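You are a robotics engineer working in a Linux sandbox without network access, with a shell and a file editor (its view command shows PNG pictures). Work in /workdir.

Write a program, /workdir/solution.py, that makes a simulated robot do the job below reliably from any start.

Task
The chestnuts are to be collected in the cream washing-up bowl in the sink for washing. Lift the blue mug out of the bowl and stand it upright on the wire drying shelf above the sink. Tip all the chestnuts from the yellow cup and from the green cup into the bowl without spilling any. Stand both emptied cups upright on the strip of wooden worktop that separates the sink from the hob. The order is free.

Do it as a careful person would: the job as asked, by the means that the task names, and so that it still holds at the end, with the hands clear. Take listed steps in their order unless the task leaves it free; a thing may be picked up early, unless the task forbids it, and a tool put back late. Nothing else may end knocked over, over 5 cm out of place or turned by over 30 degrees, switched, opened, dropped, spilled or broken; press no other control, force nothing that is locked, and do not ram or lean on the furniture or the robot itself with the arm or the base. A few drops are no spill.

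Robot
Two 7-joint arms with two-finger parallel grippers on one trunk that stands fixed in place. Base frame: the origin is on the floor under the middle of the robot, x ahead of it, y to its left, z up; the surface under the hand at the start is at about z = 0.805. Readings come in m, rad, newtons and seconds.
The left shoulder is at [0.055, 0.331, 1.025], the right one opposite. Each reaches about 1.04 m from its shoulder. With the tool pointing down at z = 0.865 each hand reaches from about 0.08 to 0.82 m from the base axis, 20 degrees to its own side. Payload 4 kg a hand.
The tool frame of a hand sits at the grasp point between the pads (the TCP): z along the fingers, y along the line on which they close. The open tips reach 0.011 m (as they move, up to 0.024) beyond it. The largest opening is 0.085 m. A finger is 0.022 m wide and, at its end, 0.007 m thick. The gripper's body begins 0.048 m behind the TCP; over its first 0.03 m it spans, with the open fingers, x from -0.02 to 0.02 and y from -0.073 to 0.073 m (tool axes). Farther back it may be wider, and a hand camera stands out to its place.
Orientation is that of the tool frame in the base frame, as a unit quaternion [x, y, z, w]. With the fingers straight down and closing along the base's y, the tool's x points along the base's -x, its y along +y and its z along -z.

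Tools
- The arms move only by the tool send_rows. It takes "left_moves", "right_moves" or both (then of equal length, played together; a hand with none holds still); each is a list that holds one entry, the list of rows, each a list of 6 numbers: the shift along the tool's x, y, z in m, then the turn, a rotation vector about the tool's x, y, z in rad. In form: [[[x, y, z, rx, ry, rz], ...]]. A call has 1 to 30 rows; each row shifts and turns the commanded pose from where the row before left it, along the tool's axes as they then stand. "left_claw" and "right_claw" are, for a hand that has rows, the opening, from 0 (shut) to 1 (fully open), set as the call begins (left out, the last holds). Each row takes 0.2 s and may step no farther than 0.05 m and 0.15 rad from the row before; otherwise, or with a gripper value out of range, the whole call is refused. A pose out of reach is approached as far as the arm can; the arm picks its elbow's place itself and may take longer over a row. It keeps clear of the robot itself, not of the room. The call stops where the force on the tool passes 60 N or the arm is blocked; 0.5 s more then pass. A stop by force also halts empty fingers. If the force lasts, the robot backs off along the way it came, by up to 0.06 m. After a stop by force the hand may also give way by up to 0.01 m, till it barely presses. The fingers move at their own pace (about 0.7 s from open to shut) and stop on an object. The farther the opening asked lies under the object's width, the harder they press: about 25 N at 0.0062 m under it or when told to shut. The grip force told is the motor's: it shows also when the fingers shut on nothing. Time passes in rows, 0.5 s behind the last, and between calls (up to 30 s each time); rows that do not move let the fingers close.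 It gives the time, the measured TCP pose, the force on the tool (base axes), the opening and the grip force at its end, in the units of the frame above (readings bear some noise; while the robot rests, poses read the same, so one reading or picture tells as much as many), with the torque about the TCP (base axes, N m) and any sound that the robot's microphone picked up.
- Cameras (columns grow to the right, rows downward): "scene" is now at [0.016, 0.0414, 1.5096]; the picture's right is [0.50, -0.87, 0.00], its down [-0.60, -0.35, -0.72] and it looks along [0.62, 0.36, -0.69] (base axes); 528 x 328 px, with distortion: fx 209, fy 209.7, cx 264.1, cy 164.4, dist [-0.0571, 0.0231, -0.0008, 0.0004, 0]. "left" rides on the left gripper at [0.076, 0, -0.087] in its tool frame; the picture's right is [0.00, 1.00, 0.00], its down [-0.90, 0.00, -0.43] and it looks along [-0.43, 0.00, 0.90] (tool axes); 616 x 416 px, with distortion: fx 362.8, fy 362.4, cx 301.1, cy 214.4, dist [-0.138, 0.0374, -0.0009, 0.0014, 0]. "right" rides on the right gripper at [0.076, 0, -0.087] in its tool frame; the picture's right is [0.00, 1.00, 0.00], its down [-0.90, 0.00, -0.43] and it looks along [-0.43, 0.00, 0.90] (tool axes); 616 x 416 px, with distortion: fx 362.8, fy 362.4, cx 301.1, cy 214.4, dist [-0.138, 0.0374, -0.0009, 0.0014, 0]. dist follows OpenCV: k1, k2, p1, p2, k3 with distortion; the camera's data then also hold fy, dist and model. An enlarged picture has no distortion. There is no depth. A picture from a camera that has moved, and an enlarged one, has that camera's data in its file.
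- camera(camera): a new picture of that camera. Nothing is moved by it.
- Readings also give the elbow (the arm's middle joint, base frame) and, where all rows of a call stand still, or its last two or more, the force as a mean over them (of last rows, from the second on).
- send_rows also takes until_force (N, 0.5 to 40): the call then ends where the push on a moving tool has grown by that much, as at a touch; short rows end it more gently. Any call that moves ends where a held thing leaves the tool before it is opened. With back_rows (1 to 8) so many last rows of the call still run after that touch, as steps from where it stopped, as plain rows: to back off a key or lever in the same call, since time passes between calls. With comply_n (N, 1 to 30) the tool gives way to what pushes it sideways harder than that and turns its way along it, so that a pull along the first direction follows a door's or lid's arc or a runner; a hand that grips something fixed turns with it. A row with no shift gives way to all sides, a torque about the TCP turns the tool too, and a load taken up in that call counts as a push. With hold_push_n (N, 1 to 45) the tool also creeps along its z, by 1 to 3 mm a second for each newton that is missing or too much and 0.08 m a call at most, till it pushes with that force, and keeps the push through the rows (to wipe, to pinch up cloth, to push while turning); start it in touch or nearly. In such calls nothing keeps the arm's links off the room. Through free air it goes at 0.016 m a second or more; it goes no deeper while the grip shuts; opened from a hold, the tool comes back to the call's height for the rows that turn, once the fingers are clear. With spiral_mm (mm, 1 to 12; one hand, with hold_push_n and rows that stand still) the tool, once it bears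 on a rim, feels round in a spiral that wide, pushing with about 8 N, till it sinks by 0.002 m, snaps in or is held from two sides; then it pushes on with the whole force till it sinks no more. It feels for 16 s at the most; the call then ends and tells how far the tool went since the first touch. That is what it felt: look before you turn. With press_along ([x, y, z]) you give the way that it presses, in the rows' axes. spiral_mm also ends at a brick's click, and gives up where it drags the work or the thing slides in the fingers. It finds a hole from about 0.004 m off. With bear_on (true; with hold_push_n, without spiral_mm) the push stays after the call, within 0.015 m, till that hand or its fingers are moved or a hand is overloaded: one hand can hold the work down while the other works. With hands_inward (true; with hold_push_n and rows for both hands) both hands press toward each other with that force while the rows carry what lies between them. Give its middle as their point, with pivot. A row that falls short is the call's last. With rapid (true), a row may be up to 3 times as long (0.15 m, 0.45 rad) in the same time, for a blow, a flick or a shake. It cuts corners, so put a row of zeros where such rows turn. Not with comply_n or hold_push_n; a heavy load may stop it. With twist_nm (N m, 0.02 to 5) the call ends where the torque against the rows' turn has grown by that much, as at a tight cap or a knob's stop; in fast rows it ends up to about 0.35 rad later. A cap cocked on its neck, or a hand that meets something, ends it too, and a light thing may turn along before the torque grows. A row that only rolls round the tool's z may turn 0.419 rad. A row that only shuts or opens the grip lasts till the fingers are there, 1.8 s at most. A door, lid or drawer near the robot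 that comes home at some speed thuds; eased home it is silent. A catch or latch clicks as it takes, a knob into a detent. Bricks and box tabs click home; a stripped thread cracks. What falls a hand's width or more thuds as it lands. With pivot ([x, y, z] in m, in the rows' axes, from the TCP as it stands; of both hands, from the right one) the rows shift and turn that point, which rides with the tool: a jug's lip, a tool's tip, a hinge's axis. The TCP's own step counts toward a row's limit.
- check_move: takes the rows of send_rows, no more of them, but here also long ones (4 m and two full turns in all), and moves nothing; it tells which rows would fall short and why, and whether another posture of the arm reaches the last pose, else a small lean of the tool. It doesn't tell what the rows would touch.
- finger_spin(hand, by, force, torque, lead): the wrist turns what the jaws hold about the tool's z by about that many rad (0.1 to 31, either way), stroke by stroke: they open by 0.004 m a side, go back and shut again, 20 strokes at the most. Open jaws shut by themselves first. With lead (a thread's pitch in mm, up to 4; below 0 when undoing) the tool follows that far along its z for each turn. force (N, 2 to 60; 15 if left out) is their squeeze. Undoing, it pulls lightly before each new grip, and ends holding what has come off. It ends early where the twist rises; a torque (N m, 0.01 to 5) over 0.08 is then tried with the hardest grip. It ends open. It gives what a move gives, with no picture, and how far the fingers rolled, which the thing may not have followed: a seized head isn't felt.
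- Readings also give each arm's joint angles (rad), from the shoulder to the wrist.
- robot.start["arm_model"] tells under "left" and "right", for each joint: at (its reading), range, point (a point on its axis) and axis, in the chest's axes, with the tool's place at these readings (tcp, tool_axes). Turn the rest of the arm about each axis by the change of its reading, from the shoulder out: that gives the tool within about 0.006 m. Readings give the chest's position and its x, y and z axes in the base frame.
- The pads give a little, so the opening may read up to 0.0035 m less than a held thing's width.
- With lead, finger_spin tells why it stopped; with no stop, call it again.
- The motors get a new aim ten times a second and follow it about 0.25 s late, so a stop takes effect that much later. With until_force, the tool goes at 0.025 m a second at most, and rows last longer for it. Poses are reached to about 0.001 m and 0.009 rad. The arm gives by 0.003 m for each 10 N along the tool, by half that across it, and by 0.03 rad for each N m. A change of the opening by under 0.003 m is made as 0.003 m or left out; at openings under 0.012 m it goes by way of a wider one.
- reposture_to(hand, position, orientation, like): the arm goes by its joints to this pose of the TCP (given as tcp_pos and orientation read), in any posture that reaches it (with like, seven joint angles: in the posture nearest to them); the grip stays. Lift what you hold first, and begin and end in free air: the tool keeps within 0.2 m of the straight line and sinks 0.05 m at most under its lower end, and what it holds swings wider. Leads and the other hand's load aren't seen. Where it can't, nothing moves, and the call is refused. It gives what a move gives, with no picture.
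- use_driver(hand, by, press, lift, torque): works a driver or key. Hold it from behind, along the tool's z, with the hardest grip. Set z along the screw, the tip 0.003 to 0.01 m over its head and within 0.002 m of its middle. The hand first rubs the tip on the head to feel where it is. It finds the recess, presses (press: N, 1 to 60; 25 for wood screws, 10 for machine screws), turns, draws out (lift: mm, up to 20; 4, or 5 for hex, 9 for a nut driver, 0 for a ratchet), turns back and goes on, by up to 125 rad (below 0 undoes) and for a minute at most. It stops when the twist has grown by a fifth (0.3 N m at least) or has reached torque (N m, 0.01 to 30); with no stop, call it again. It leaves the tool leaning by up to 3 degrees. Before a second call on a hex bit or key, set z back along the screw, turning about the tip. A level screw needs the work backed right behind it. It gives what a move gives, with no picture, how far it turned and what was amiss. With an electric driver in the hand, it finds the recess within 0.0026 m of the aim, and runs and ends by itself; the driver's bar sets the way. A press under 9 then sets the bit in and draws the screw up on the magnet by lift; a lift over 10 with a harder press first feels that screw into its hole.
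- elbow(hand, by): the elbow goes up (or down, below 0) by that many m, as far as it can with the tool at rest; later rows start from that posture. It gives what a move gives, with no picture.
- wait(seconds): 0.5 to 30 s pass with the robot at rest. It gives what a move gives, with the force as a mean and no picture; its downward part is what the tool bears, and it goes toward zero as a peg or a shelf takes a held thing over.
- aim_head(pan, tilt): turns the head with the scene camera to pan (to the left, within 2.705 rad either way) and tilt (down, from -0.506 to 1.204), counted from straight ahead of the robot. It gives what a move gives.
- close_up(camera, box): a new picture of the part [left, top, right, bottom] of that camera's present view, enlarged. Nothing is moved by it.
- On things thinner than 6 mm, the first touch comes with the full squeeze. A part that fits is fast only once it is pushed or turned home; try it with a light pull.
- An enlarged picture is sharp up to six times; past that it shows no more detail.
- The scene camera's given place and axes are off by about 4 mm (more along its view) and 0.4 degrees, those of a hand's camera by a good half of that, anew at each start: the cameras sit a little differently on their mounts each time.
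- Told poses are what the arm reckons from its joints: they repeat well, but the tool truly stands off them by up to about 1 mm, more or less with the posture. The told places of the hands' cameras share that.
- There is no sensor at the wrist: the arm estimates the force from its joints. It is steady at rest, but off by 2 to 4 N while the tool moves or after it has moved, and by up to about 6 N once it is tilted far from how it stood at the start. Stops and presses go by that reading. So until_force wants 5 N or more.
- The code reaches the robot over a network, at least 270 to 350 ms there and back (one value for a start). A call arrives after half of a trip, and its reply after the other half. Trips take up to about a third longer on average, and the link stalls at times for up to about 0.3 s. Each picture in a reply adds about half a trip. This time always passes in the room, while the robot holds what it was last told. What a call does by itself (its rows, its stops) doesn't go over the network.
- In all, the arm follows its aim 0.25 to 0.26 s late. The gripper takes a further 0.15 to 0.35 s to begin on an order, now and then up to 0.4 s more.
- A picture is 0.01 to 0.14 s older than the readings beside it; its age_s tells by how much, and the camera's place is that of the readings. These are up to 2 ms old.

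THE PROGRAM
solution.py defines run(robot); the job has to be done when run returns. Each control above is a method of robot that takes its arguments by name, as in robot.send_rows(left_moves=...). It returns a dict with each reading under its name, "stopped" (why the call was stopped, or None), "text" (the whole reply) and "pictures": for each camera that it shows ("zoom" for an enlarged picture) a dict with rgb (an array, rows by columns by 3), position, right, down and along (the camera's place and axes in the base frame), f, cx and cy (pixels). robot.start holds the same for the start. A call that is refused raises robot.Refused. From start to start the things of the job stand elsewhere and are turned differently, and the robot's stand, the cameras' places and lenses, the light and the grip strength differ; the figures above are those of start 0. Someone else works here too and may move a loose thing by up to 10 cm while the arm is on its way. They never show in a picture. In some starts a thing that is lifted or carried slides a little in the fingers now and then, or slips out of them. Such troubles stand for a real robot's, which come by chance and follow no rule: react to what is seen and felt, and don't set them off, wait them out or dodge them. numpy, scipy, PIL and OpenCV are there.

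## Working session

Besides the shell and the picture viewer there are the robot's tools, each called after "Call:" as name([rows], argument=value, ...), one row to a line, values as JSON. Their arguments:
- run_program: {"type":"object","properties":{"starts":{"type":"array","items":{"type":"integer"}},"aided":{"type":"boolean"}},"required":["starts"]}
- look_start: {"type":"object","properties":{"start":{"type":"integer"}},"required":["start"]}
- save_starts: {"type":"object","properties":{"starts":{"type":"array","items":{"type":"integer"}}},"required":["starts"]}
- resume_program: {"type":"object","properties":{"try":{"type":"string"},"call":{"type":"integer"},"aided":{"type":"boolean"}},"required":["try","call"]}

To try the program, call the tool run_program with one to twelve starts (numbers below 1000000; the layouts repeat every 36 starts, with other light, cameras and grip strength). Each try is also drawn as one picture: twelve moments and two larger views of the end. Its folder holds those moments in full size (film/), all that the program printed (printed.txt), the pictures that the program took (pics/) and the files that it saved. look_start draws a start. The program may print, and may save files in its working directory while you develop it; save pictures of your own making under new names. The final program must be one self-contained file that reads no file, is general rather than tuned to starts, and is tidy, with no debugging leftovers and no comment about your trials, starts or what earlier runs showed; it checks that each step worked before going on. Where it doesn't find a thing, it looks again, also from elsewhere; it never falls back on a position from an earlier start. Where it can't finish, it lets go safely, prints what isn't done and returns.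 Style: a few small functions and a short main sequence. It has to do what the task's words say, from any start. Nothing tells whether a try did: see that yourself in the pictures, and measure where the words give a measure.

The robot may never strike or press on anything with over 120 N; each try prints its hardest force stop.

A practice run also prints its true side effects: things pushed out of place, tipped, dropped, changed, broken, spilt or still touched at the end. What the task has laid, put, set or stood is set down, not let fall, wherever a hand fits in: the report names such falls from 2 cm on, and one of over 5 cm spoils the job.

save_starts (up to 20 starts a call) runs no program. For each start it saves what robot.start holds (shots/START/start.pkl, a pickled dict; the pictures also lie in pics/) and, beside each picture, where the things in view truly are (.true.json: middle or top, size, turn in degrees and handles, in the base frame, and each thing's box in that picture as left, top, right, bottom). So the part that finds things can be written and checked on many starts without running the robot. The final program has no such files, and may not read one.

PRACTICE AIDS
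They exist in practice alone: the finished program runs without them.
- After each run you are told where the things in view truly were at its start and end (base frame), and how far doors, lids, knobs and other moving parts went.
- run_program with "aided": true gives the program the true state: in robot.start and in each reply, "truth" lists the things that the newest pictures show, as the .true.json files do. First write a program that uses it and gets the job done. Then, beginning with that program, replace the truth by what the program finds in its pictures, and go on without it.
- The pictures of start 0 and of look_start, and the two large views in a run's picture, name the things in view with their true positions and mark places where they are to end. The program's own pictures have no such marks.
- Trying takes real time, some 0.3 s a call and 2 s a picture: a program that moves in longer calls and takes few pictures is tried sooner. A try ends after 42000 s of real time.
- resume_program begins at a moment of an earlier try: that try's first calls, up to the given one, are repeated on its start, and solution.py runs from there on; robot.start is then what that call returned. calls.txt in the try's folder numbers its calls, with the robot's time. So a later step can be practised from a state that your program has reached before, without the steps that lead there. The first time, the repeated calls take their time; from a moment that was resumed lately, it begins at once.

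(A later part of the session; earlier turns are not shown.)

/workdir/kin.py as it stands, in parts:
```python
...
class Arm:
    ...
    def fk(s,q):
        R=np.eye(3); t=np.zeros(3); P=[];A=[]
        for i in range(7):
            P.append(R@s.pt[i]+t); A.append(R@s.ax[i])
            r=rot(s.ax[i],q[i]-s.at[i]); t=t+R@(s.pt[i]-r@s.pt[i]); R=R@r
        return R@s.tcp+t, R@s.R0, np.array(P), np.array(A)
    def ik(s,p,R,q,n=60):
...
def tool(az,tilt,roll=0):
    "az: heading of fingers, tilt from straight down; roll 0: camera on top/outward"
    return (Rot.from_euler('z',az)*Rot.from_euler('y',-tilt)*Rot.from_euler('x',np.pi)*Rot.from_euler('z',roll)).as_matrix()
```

View /workdir/tmp/a.png

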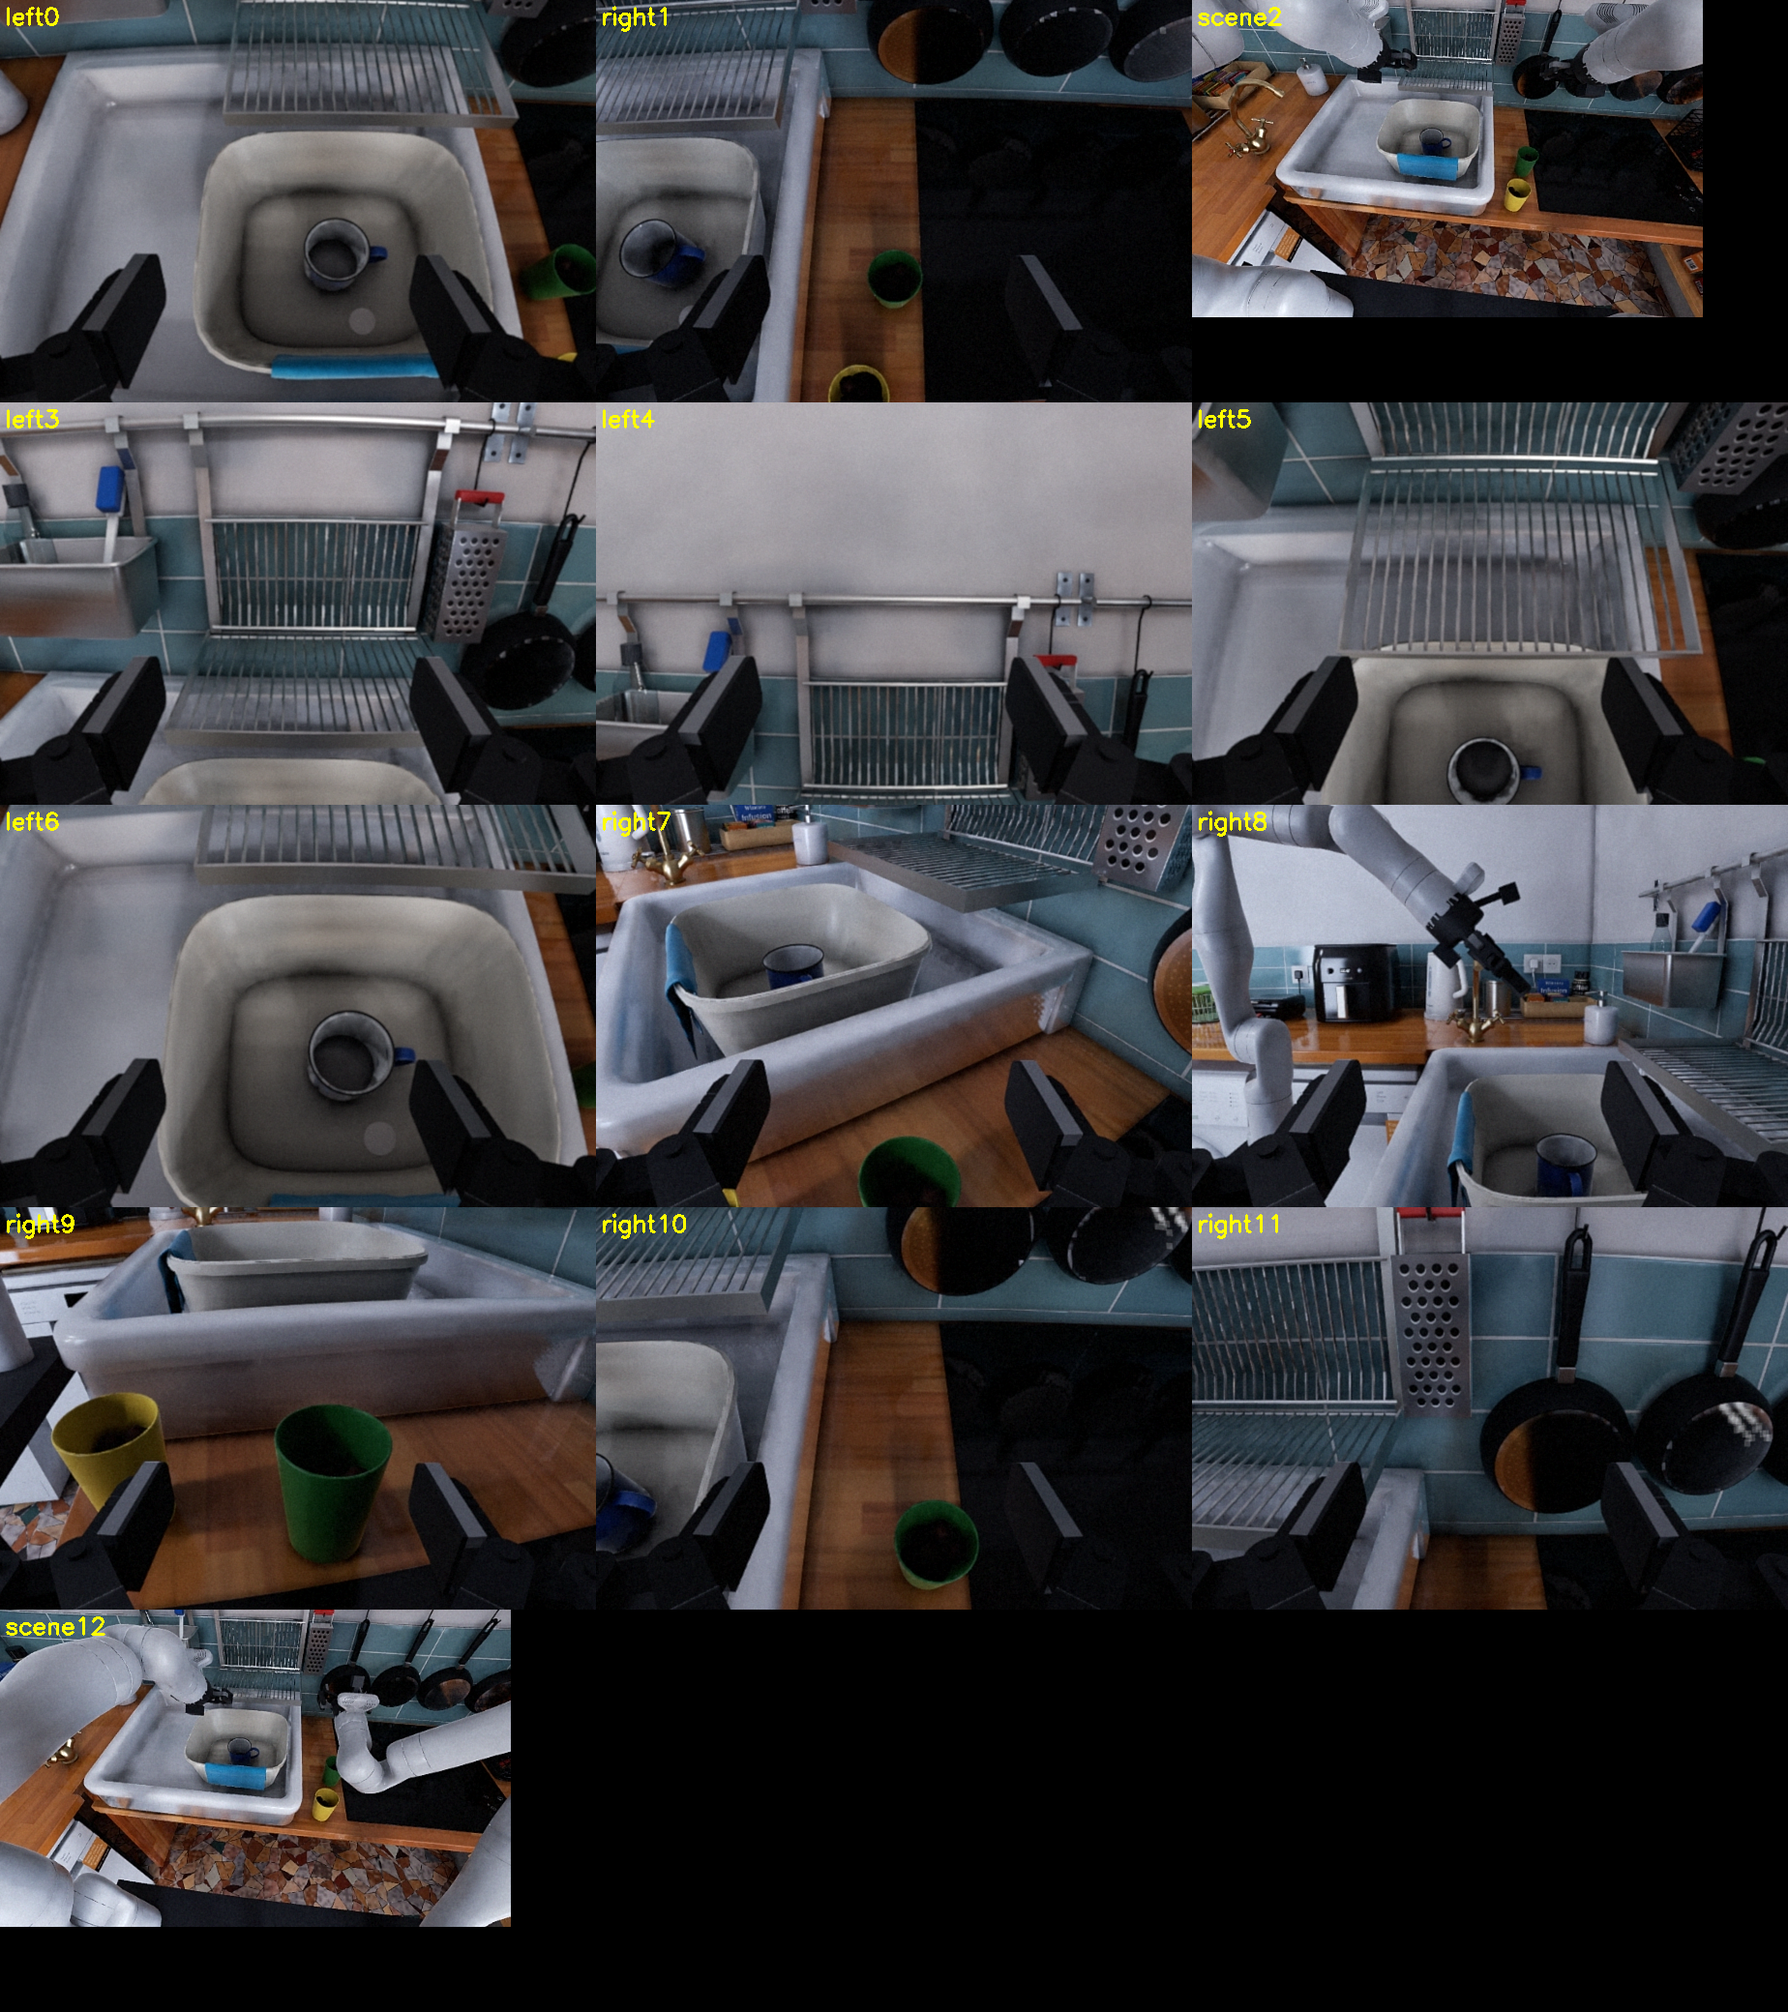

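```bash
cd /workdir; cat > camlib.py <<'E'
import numpy as np, cv2, pickle
def KD(p): return np.array([[p['f'],0,p['cx']],[0,p.get('fy',p['f']),p['cy']],[0,0,1.]]), np.array(p.get('dist',np.zeros(5)),float)
def Rm(p): return np.array([p['right'],p['down'],p['along']],float)
def proj(p,X):
    X=np.atleast_2d(X).astype(float); K,D=KD(p); c=(X-p['position'])@Rm(p).T
    uv=cv2.projectPoints(c,np.zeros(3),np.zeros(3),K,D)[0][:,0]
    uv[(c[:,2]<0.02)|(np.hypot(c[:,0],c[:,1])>1.7*c[:,2])]=np.nan
    return uv
def ray(p,uv):
    K,D=KD(p); n=cv2.undistortPoints(np.array(uv,float).reshape(-1,1,2),K,D)[:,0]
    return np.c_[n,np.ones(len(n))]@Rm(p)
def hit(p,uv,v,ax=2):
    r=ray(p,uv); return p['position']+r*((v-p['position'][ax])/r[:,ax])[:,None]
def tri(obs):
    A=np.zeros((3,3));b=np.zeros(3)
    for p,uv in obs:
        d=ray(p,uv)[0]; d/=np.linalg.norm(d); M=np.eye(3)-np.outer(d,d); A+=M;b+=M@p['position']
    return np.linalg.solve(A,b)
def ortho(p,z,x0,x1,y0,y1,res=0.001):
    xs=np.arange(x1,x0,-res); ys=np.arange(y1,y0,-res)
    X,Y=np.meshgrid(xs,ys,indexing='ij'); uv=proj(p,np.c_[X.ravel(),Y.ravel(),np.full(X.size,z)]).reshape(*X.shape,2)
    uv=np.nan_to_num(uv,nan=-100).astype(np.float32)
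    return cv2.remap(p['rgb'],uv[...,0],uv[...,1],cv2.INTER_LINEAR)
def line(im,p,pts,col,s=1,n=20):
    pts=np.array(pts,float); P=np.vstack([np.linspace(a,b,n) for a,b in zip(pts[:-1],pts[1:])]); uv=(proj(p,P)+0.5)*s-0.5
    for a,b in zip(uv[:-1],uv[1:]):
        if np.isfinite(a).all() and np.isfinite(b).all(): cv2.line(im,tuple(np.round(a*16).astype(int)),tuple(np.round(b*16).astype(int)),col,1,cv2.LINE_AA,4)
def big(p,s=2,g=0.7):
    im=cv2.resize(p['rgb'][:,:,::-1],None,fx=s,fy=s,interpolation=cv2.INTER_CUBIC); return (255*(im/255.)**g).astype(np.uint8)
E
python3 - <<'E'
from camlib import *
from kin import tool
s=pickle.load(open('runs/004_start1/shots.pkl','rb'))
p=s['right8']
# resample in left tool's x-z plane
R=tool(0,np.radians(45)); t=np.array([0.5501,0.2014,1.1495])
zs=np.arange(-0.35,0.05,0.0005); xs=np.arange(0.13,-0.1,-0.0005)
X,Z=np.meshgrid(xs,zs,indexing='ij'); P=t+X.reshape(-1,1)*R[:,0]+Z.reshape(-1,1)*R[:,2]
uv=np.nan_to_num(proj(p,P),nan=-99).reshape(*X.shape,2).astype(np.float32)
im=cv2.remap(p['rgb'][:,:,::-1].copy(),uv[...,0],uv[...,1],cv2.INTER_CUBIC); im=(255*(im/255.)**0.6).astype(np.uint8)
for z in np.arange(-0.35,0.05,0.05): c=int((z+0.35)/0.0005); cv2.line(im,(c,0),(c,999),(0,255,0),1); cv2.putText(im,f'{z:.2f}',(c+2,12),0,0.4,(0,0,255))
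for x in np.arange(-0.1,0.13,0.05): r=int((0.13-x)/0.0005); cv2.line(im,(0,r),(999,r),(0,255,0),1); cv2.putText(im,f'{x:.2f}',(2,r-2),0,0.4,(0,0,255))
cv2.imwrite('tmp/g.png',im)
B=np.array([0.62,0.14,0])
ims=[]
for k in ['right7','right9','right1','left5']:
    p=s[k]; im=big(p,1.5)
    def rect(x0,x1,y0,y1,z,c): line(im,p,B+np.array([[x0,y0,z],[x1,y0,z],[x1,y1,z],[x0,y1,z],[x0,y0,z]]),c,1.5)
    rect(0.13,0.33,-0.195,0.125,1.038,(0,0,255)); rect(-0.21,0.17,-0.38,-0.24,0.8,(0,255,0)); rect(-0.15,0.15,-0.17,0.17,0.971,(255,0,255))
    rect(-0.25,0.35,-0.215,0.45,0.89,(0,255,255))
    for c in [(0.441,-0.166),(0.591,-0.21)]:
        a=np.linspace(0,2*np.pi,30)
        for z,r in [(0.9,0.0365),(0.8,0.027)]: line(im,p,np.c_[c[0]+r*np.cos(a),c[1]+r*np.sin(a),0*a+z],(255,255,0),1.5,2)
    for z,r in [(0.919,0.043),(0.839,0.04)]: line(im,p,np.c_[0.62+r*np.cos(a),0.141+r*np.sin(a),0*a+z],(255,255,0),1.5,2)
    ims.append(im)
cv2.imwrite('tmp/a.png',np.vstack([np.hstack(ims[:2]),np.hstack(ims[2:])]))
E
```

```text
(no output)
```

View /workdir/tmp/g.png

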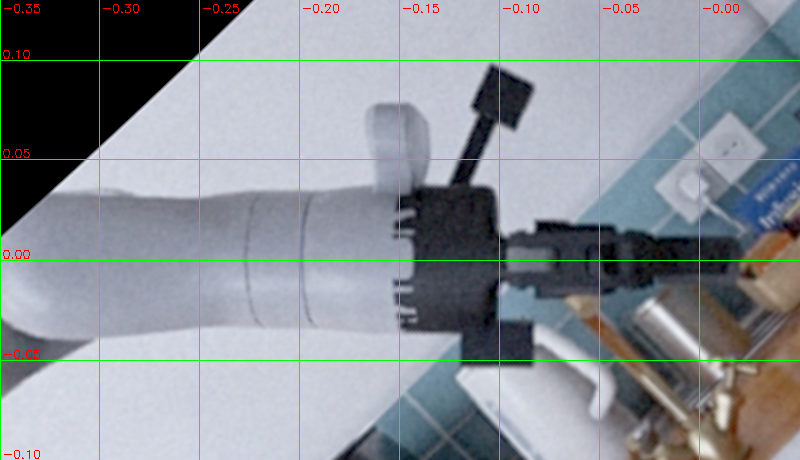

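View /workdir/tmp/a.png

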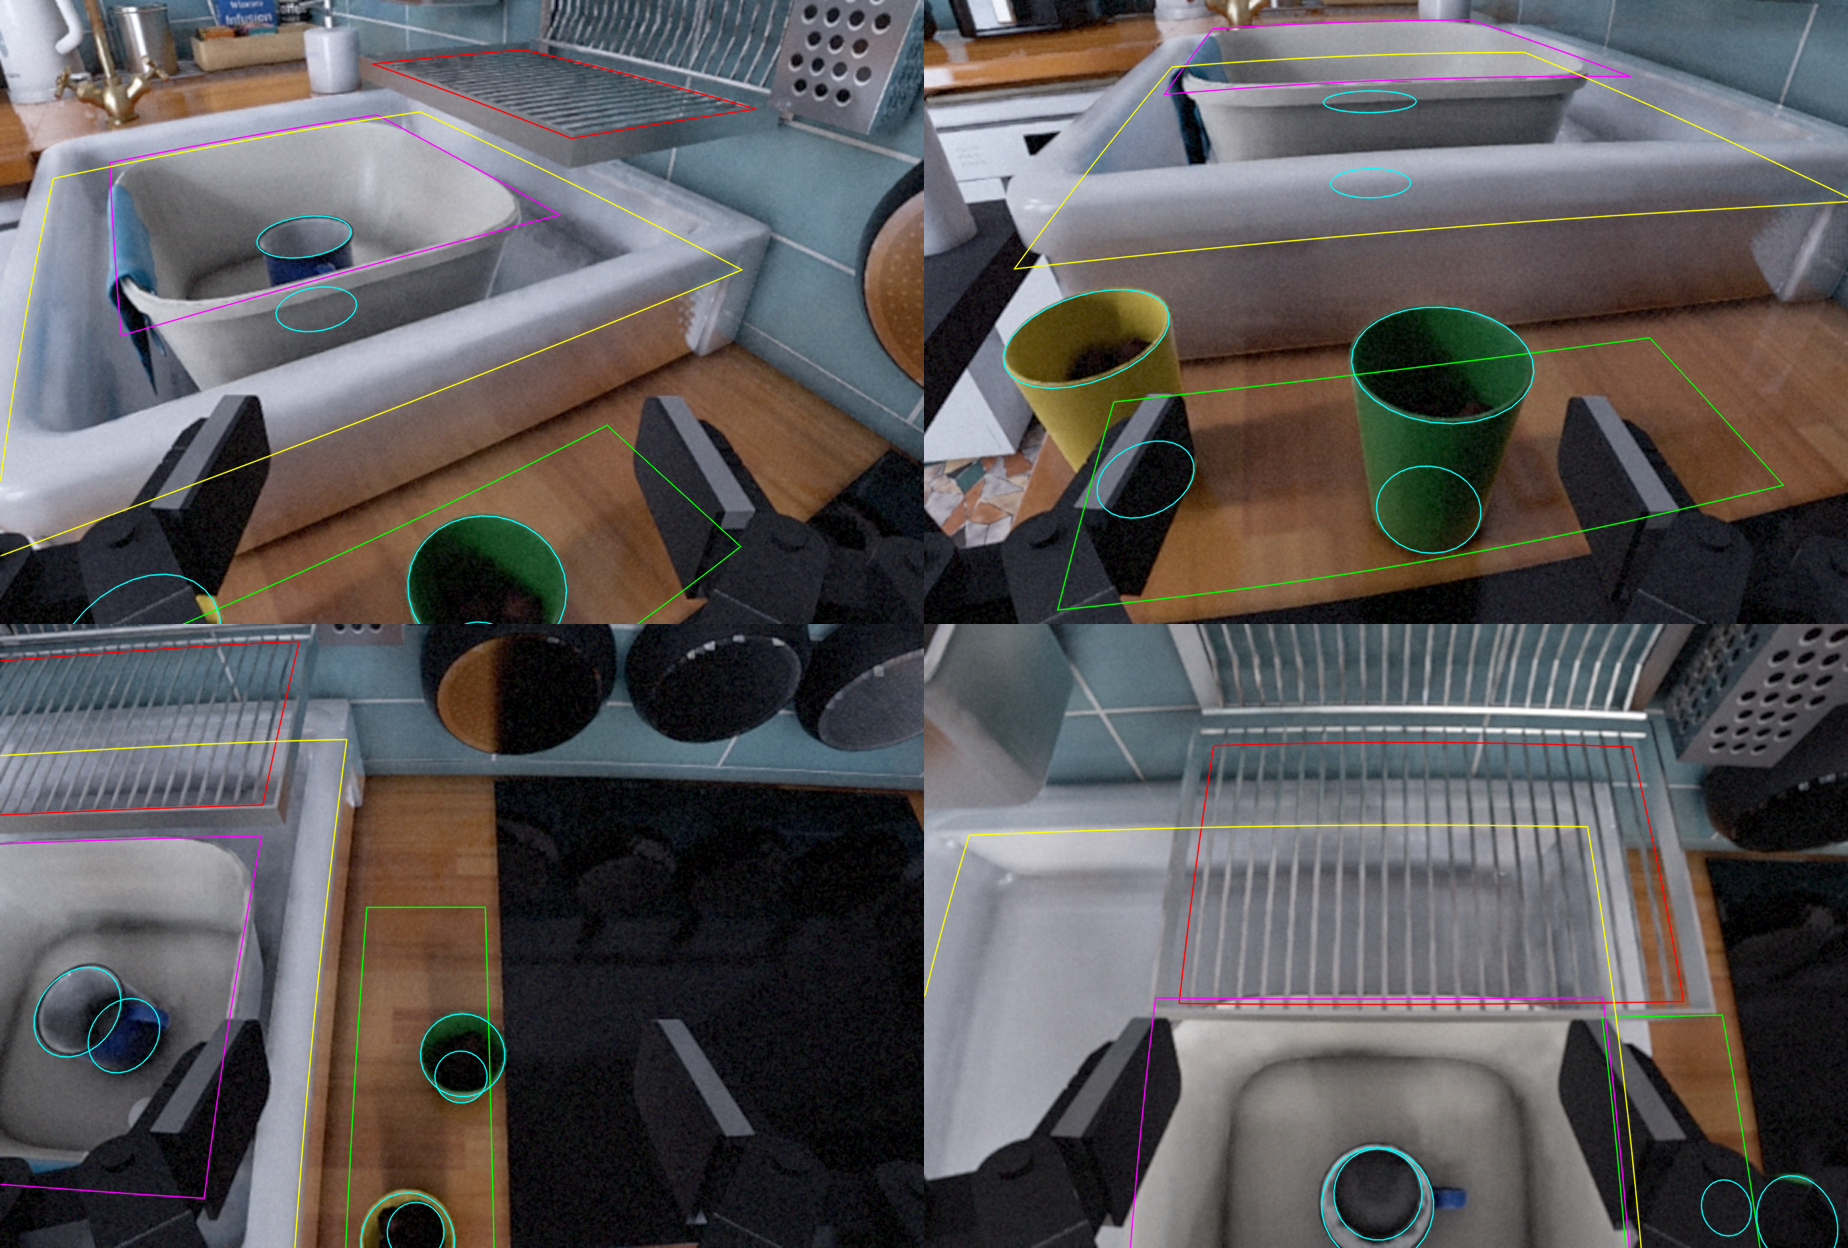

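```bash
cd /workdir; python3 - <<'E'
from camlib import *
from kin import *
np.set_printoptions(precision=3,suppress=True,linewidth=200)
s=pickle.load(open('runs/004_start1/shots.pkl','rb'))
B=np.array([0.62,0.14,0])
print('sink back right', tri([(s['right7'],(768/1.5,228/1.5)),(s['right1'],(350/1.5,76/1.5))])-B)
print('shelf fr corner', tri([(s['right7'],(572/1.5,147/1.5)),(s['right1'],(278/1.5,(807-624)/1.5)),(s['left5'],((1712-924)/1.5,(1014-624)/1.5))])-B)
print('hob back left', hit(s['right1'],[(495/1.5,(779-624)/1.5),(510/1.5,(1240-624)/1.5)],0.803)-B)
ims=[]
s0=pickle.load(open('shots/1/start.pkl','rb'))['pictures']
for p,z in [(s0['right'],0.8),(s0['left'],0.92),(s['left0'],0.971),(s['left0'],1.038),(s['left5'],1.038),(s['left0'],0.92)]:
    im=ortho(p,z,0.62-0.35,0.62+0.4,0.14-0.5,0.14+0.3,0.00125)[:,:,::-1]; im=(255*(im/255.)**0.7).astype(np.uint8).copy()
    for x in np.arange(-0.3,0.41,0.1): r=int(round((0.4-x)/0.00125)); cv2.line(im,(0,r),(999,r),(0,160,0),1); cv2.putText(im,f'{x:.1f}',(2,r-2),0,0.4,(0,0,255))
    for y in np.arange(-0.5,0.31,0.1): c=int(round((0.3-y)/0.00125)); cv2.line(im,(c,0),(c,999),(0,160,0),1); cv2.putText(im,f'{y:.1f}',(c+2,12),0,0.4,(0,0,255))
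    ims.append(im[:600,:640])
cv2.imwrite('tmp/a.png',np.vstack([np.hstack(ims[:3]),np.hstack(ims[3:])]))
st=pickle.load(open('shots/1/start.pkl','rb'))
def follow(a,q,p,R,n=30):
    p0,R0,_,_=a.fk(q); w=Rot.from_matrix(R0.T@R).as_rotvec()
    for k in range(1,n+1): q,ok=a.ik(p0+(np.array(p)-p0)*k/n,R0@Rot.from_rotvec(w*k/n).as_matrix(),q)
    return q
r=np.radians
a=Arm(st,'left')
L=[[0.023,-0.182,-0.414,1.698,0.374,0.841,-0.595],[-1.164, -0.654, -1.307, 2.175, -0.199, -0.363, -0.449],[-1.25, -0.606, -1.414, 2.159, -0.442, -0.761, -0.216],[-2.126, -0.503, -1.95, 1.075, -0.471, 1.051, -0.007],[-1.333, -0.246, -1.45, 1.806, -0.169, 0.586, -0.108]]
for q0,q1 in zip(L[:-1],L[1:]):
    p,R,_,_=a.fk(q1); print(follow(a,q0,p,R),np.array(q1))
a=Arm(st,'right')
L=[[0.028, -0.185, -0.41, 1.703, 0.377, 0.836, -0.602],[1.81, -1.417, 1.487, 2.08, 0.36, 0.335, 1.063],[2.11, -1.794, 1.187, 1.791, 0.164, 0.845, 1.239],[1.911, -1.752, 1.449, 1.642, 0.457, 1.051, 1.306],[2.599, -0.089, 1.963, 2.19, -1.459, -0.59, 1.159],[2.864, -0.583, 2.128, 2.232, -0.576, -1.377, 0.716]]
for q0,q1 in zip(L[:-1],L[1:]):
    p,R,_,_=a.fk(q1); print(follow(a,q0,p,R),np.array(q1))
E
```

```text
sink back right [ 0.362 -0.224  0.935]
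shelf fr corner [ 0.121 -0.21   1.041]
hob back left [[ 0.363 -0.399  0.803]
 [-0.187 -0.396  0.803]]
[-1.124 -0.263 -1.647  2.173  2.249  0.682 -2.682] [-1.164 -0.654 -1.307  2.175 -0.199 -0.363 -0.449]
[-1.289 -0.753 -1.303  2.159 -0.276 -0.684 -0.497] [-1.25  -0.606 -1.414  2.159 -0.442 -0.761 -0.216]
[-2.112 -0.519 -1.902  1.075 -0.515  1.063  0.016] [-2.126 -0.503 -1.95   1.075 -0.471  1.051 -0.007]
[-1.336 -0.251 -1.447  1.806 -0.182  0.588 -0.096] [-1.333 -0.246 -1.45   1.806 -0.169  0.586 -0.108]
[ 1.804 -1.362  1.54   2.08   0.125  0.319  1.288] [ 1.81  -1.417  1.487  2.08   0.36   0.335  1.063]
[ 2.108 -1.791  1.191  1.791  0.158  0.844  1.245] [ 2.11  -1.794  1.187  1.791  0.164  0.845  1.239]
[ 1.91  -1.748  1.454  1.642  0.451  1.049  1.311] [ 1.911 -1.752  1.449  1.642  0.457  1.051  1.306]
[ 2.587 -0.091  1.948  2.19  -1.46  -0.593  1.16 ] [ 2.599 -0.089  1.963  2.19  -1.459 -0.59   1.159]
[ 2.881 -0.567  2.159  2.232 -0.576 -1.363  0.696] [ 2.864 -0.583  2.128  2.232 -0.576 -1.377  0.716]
```

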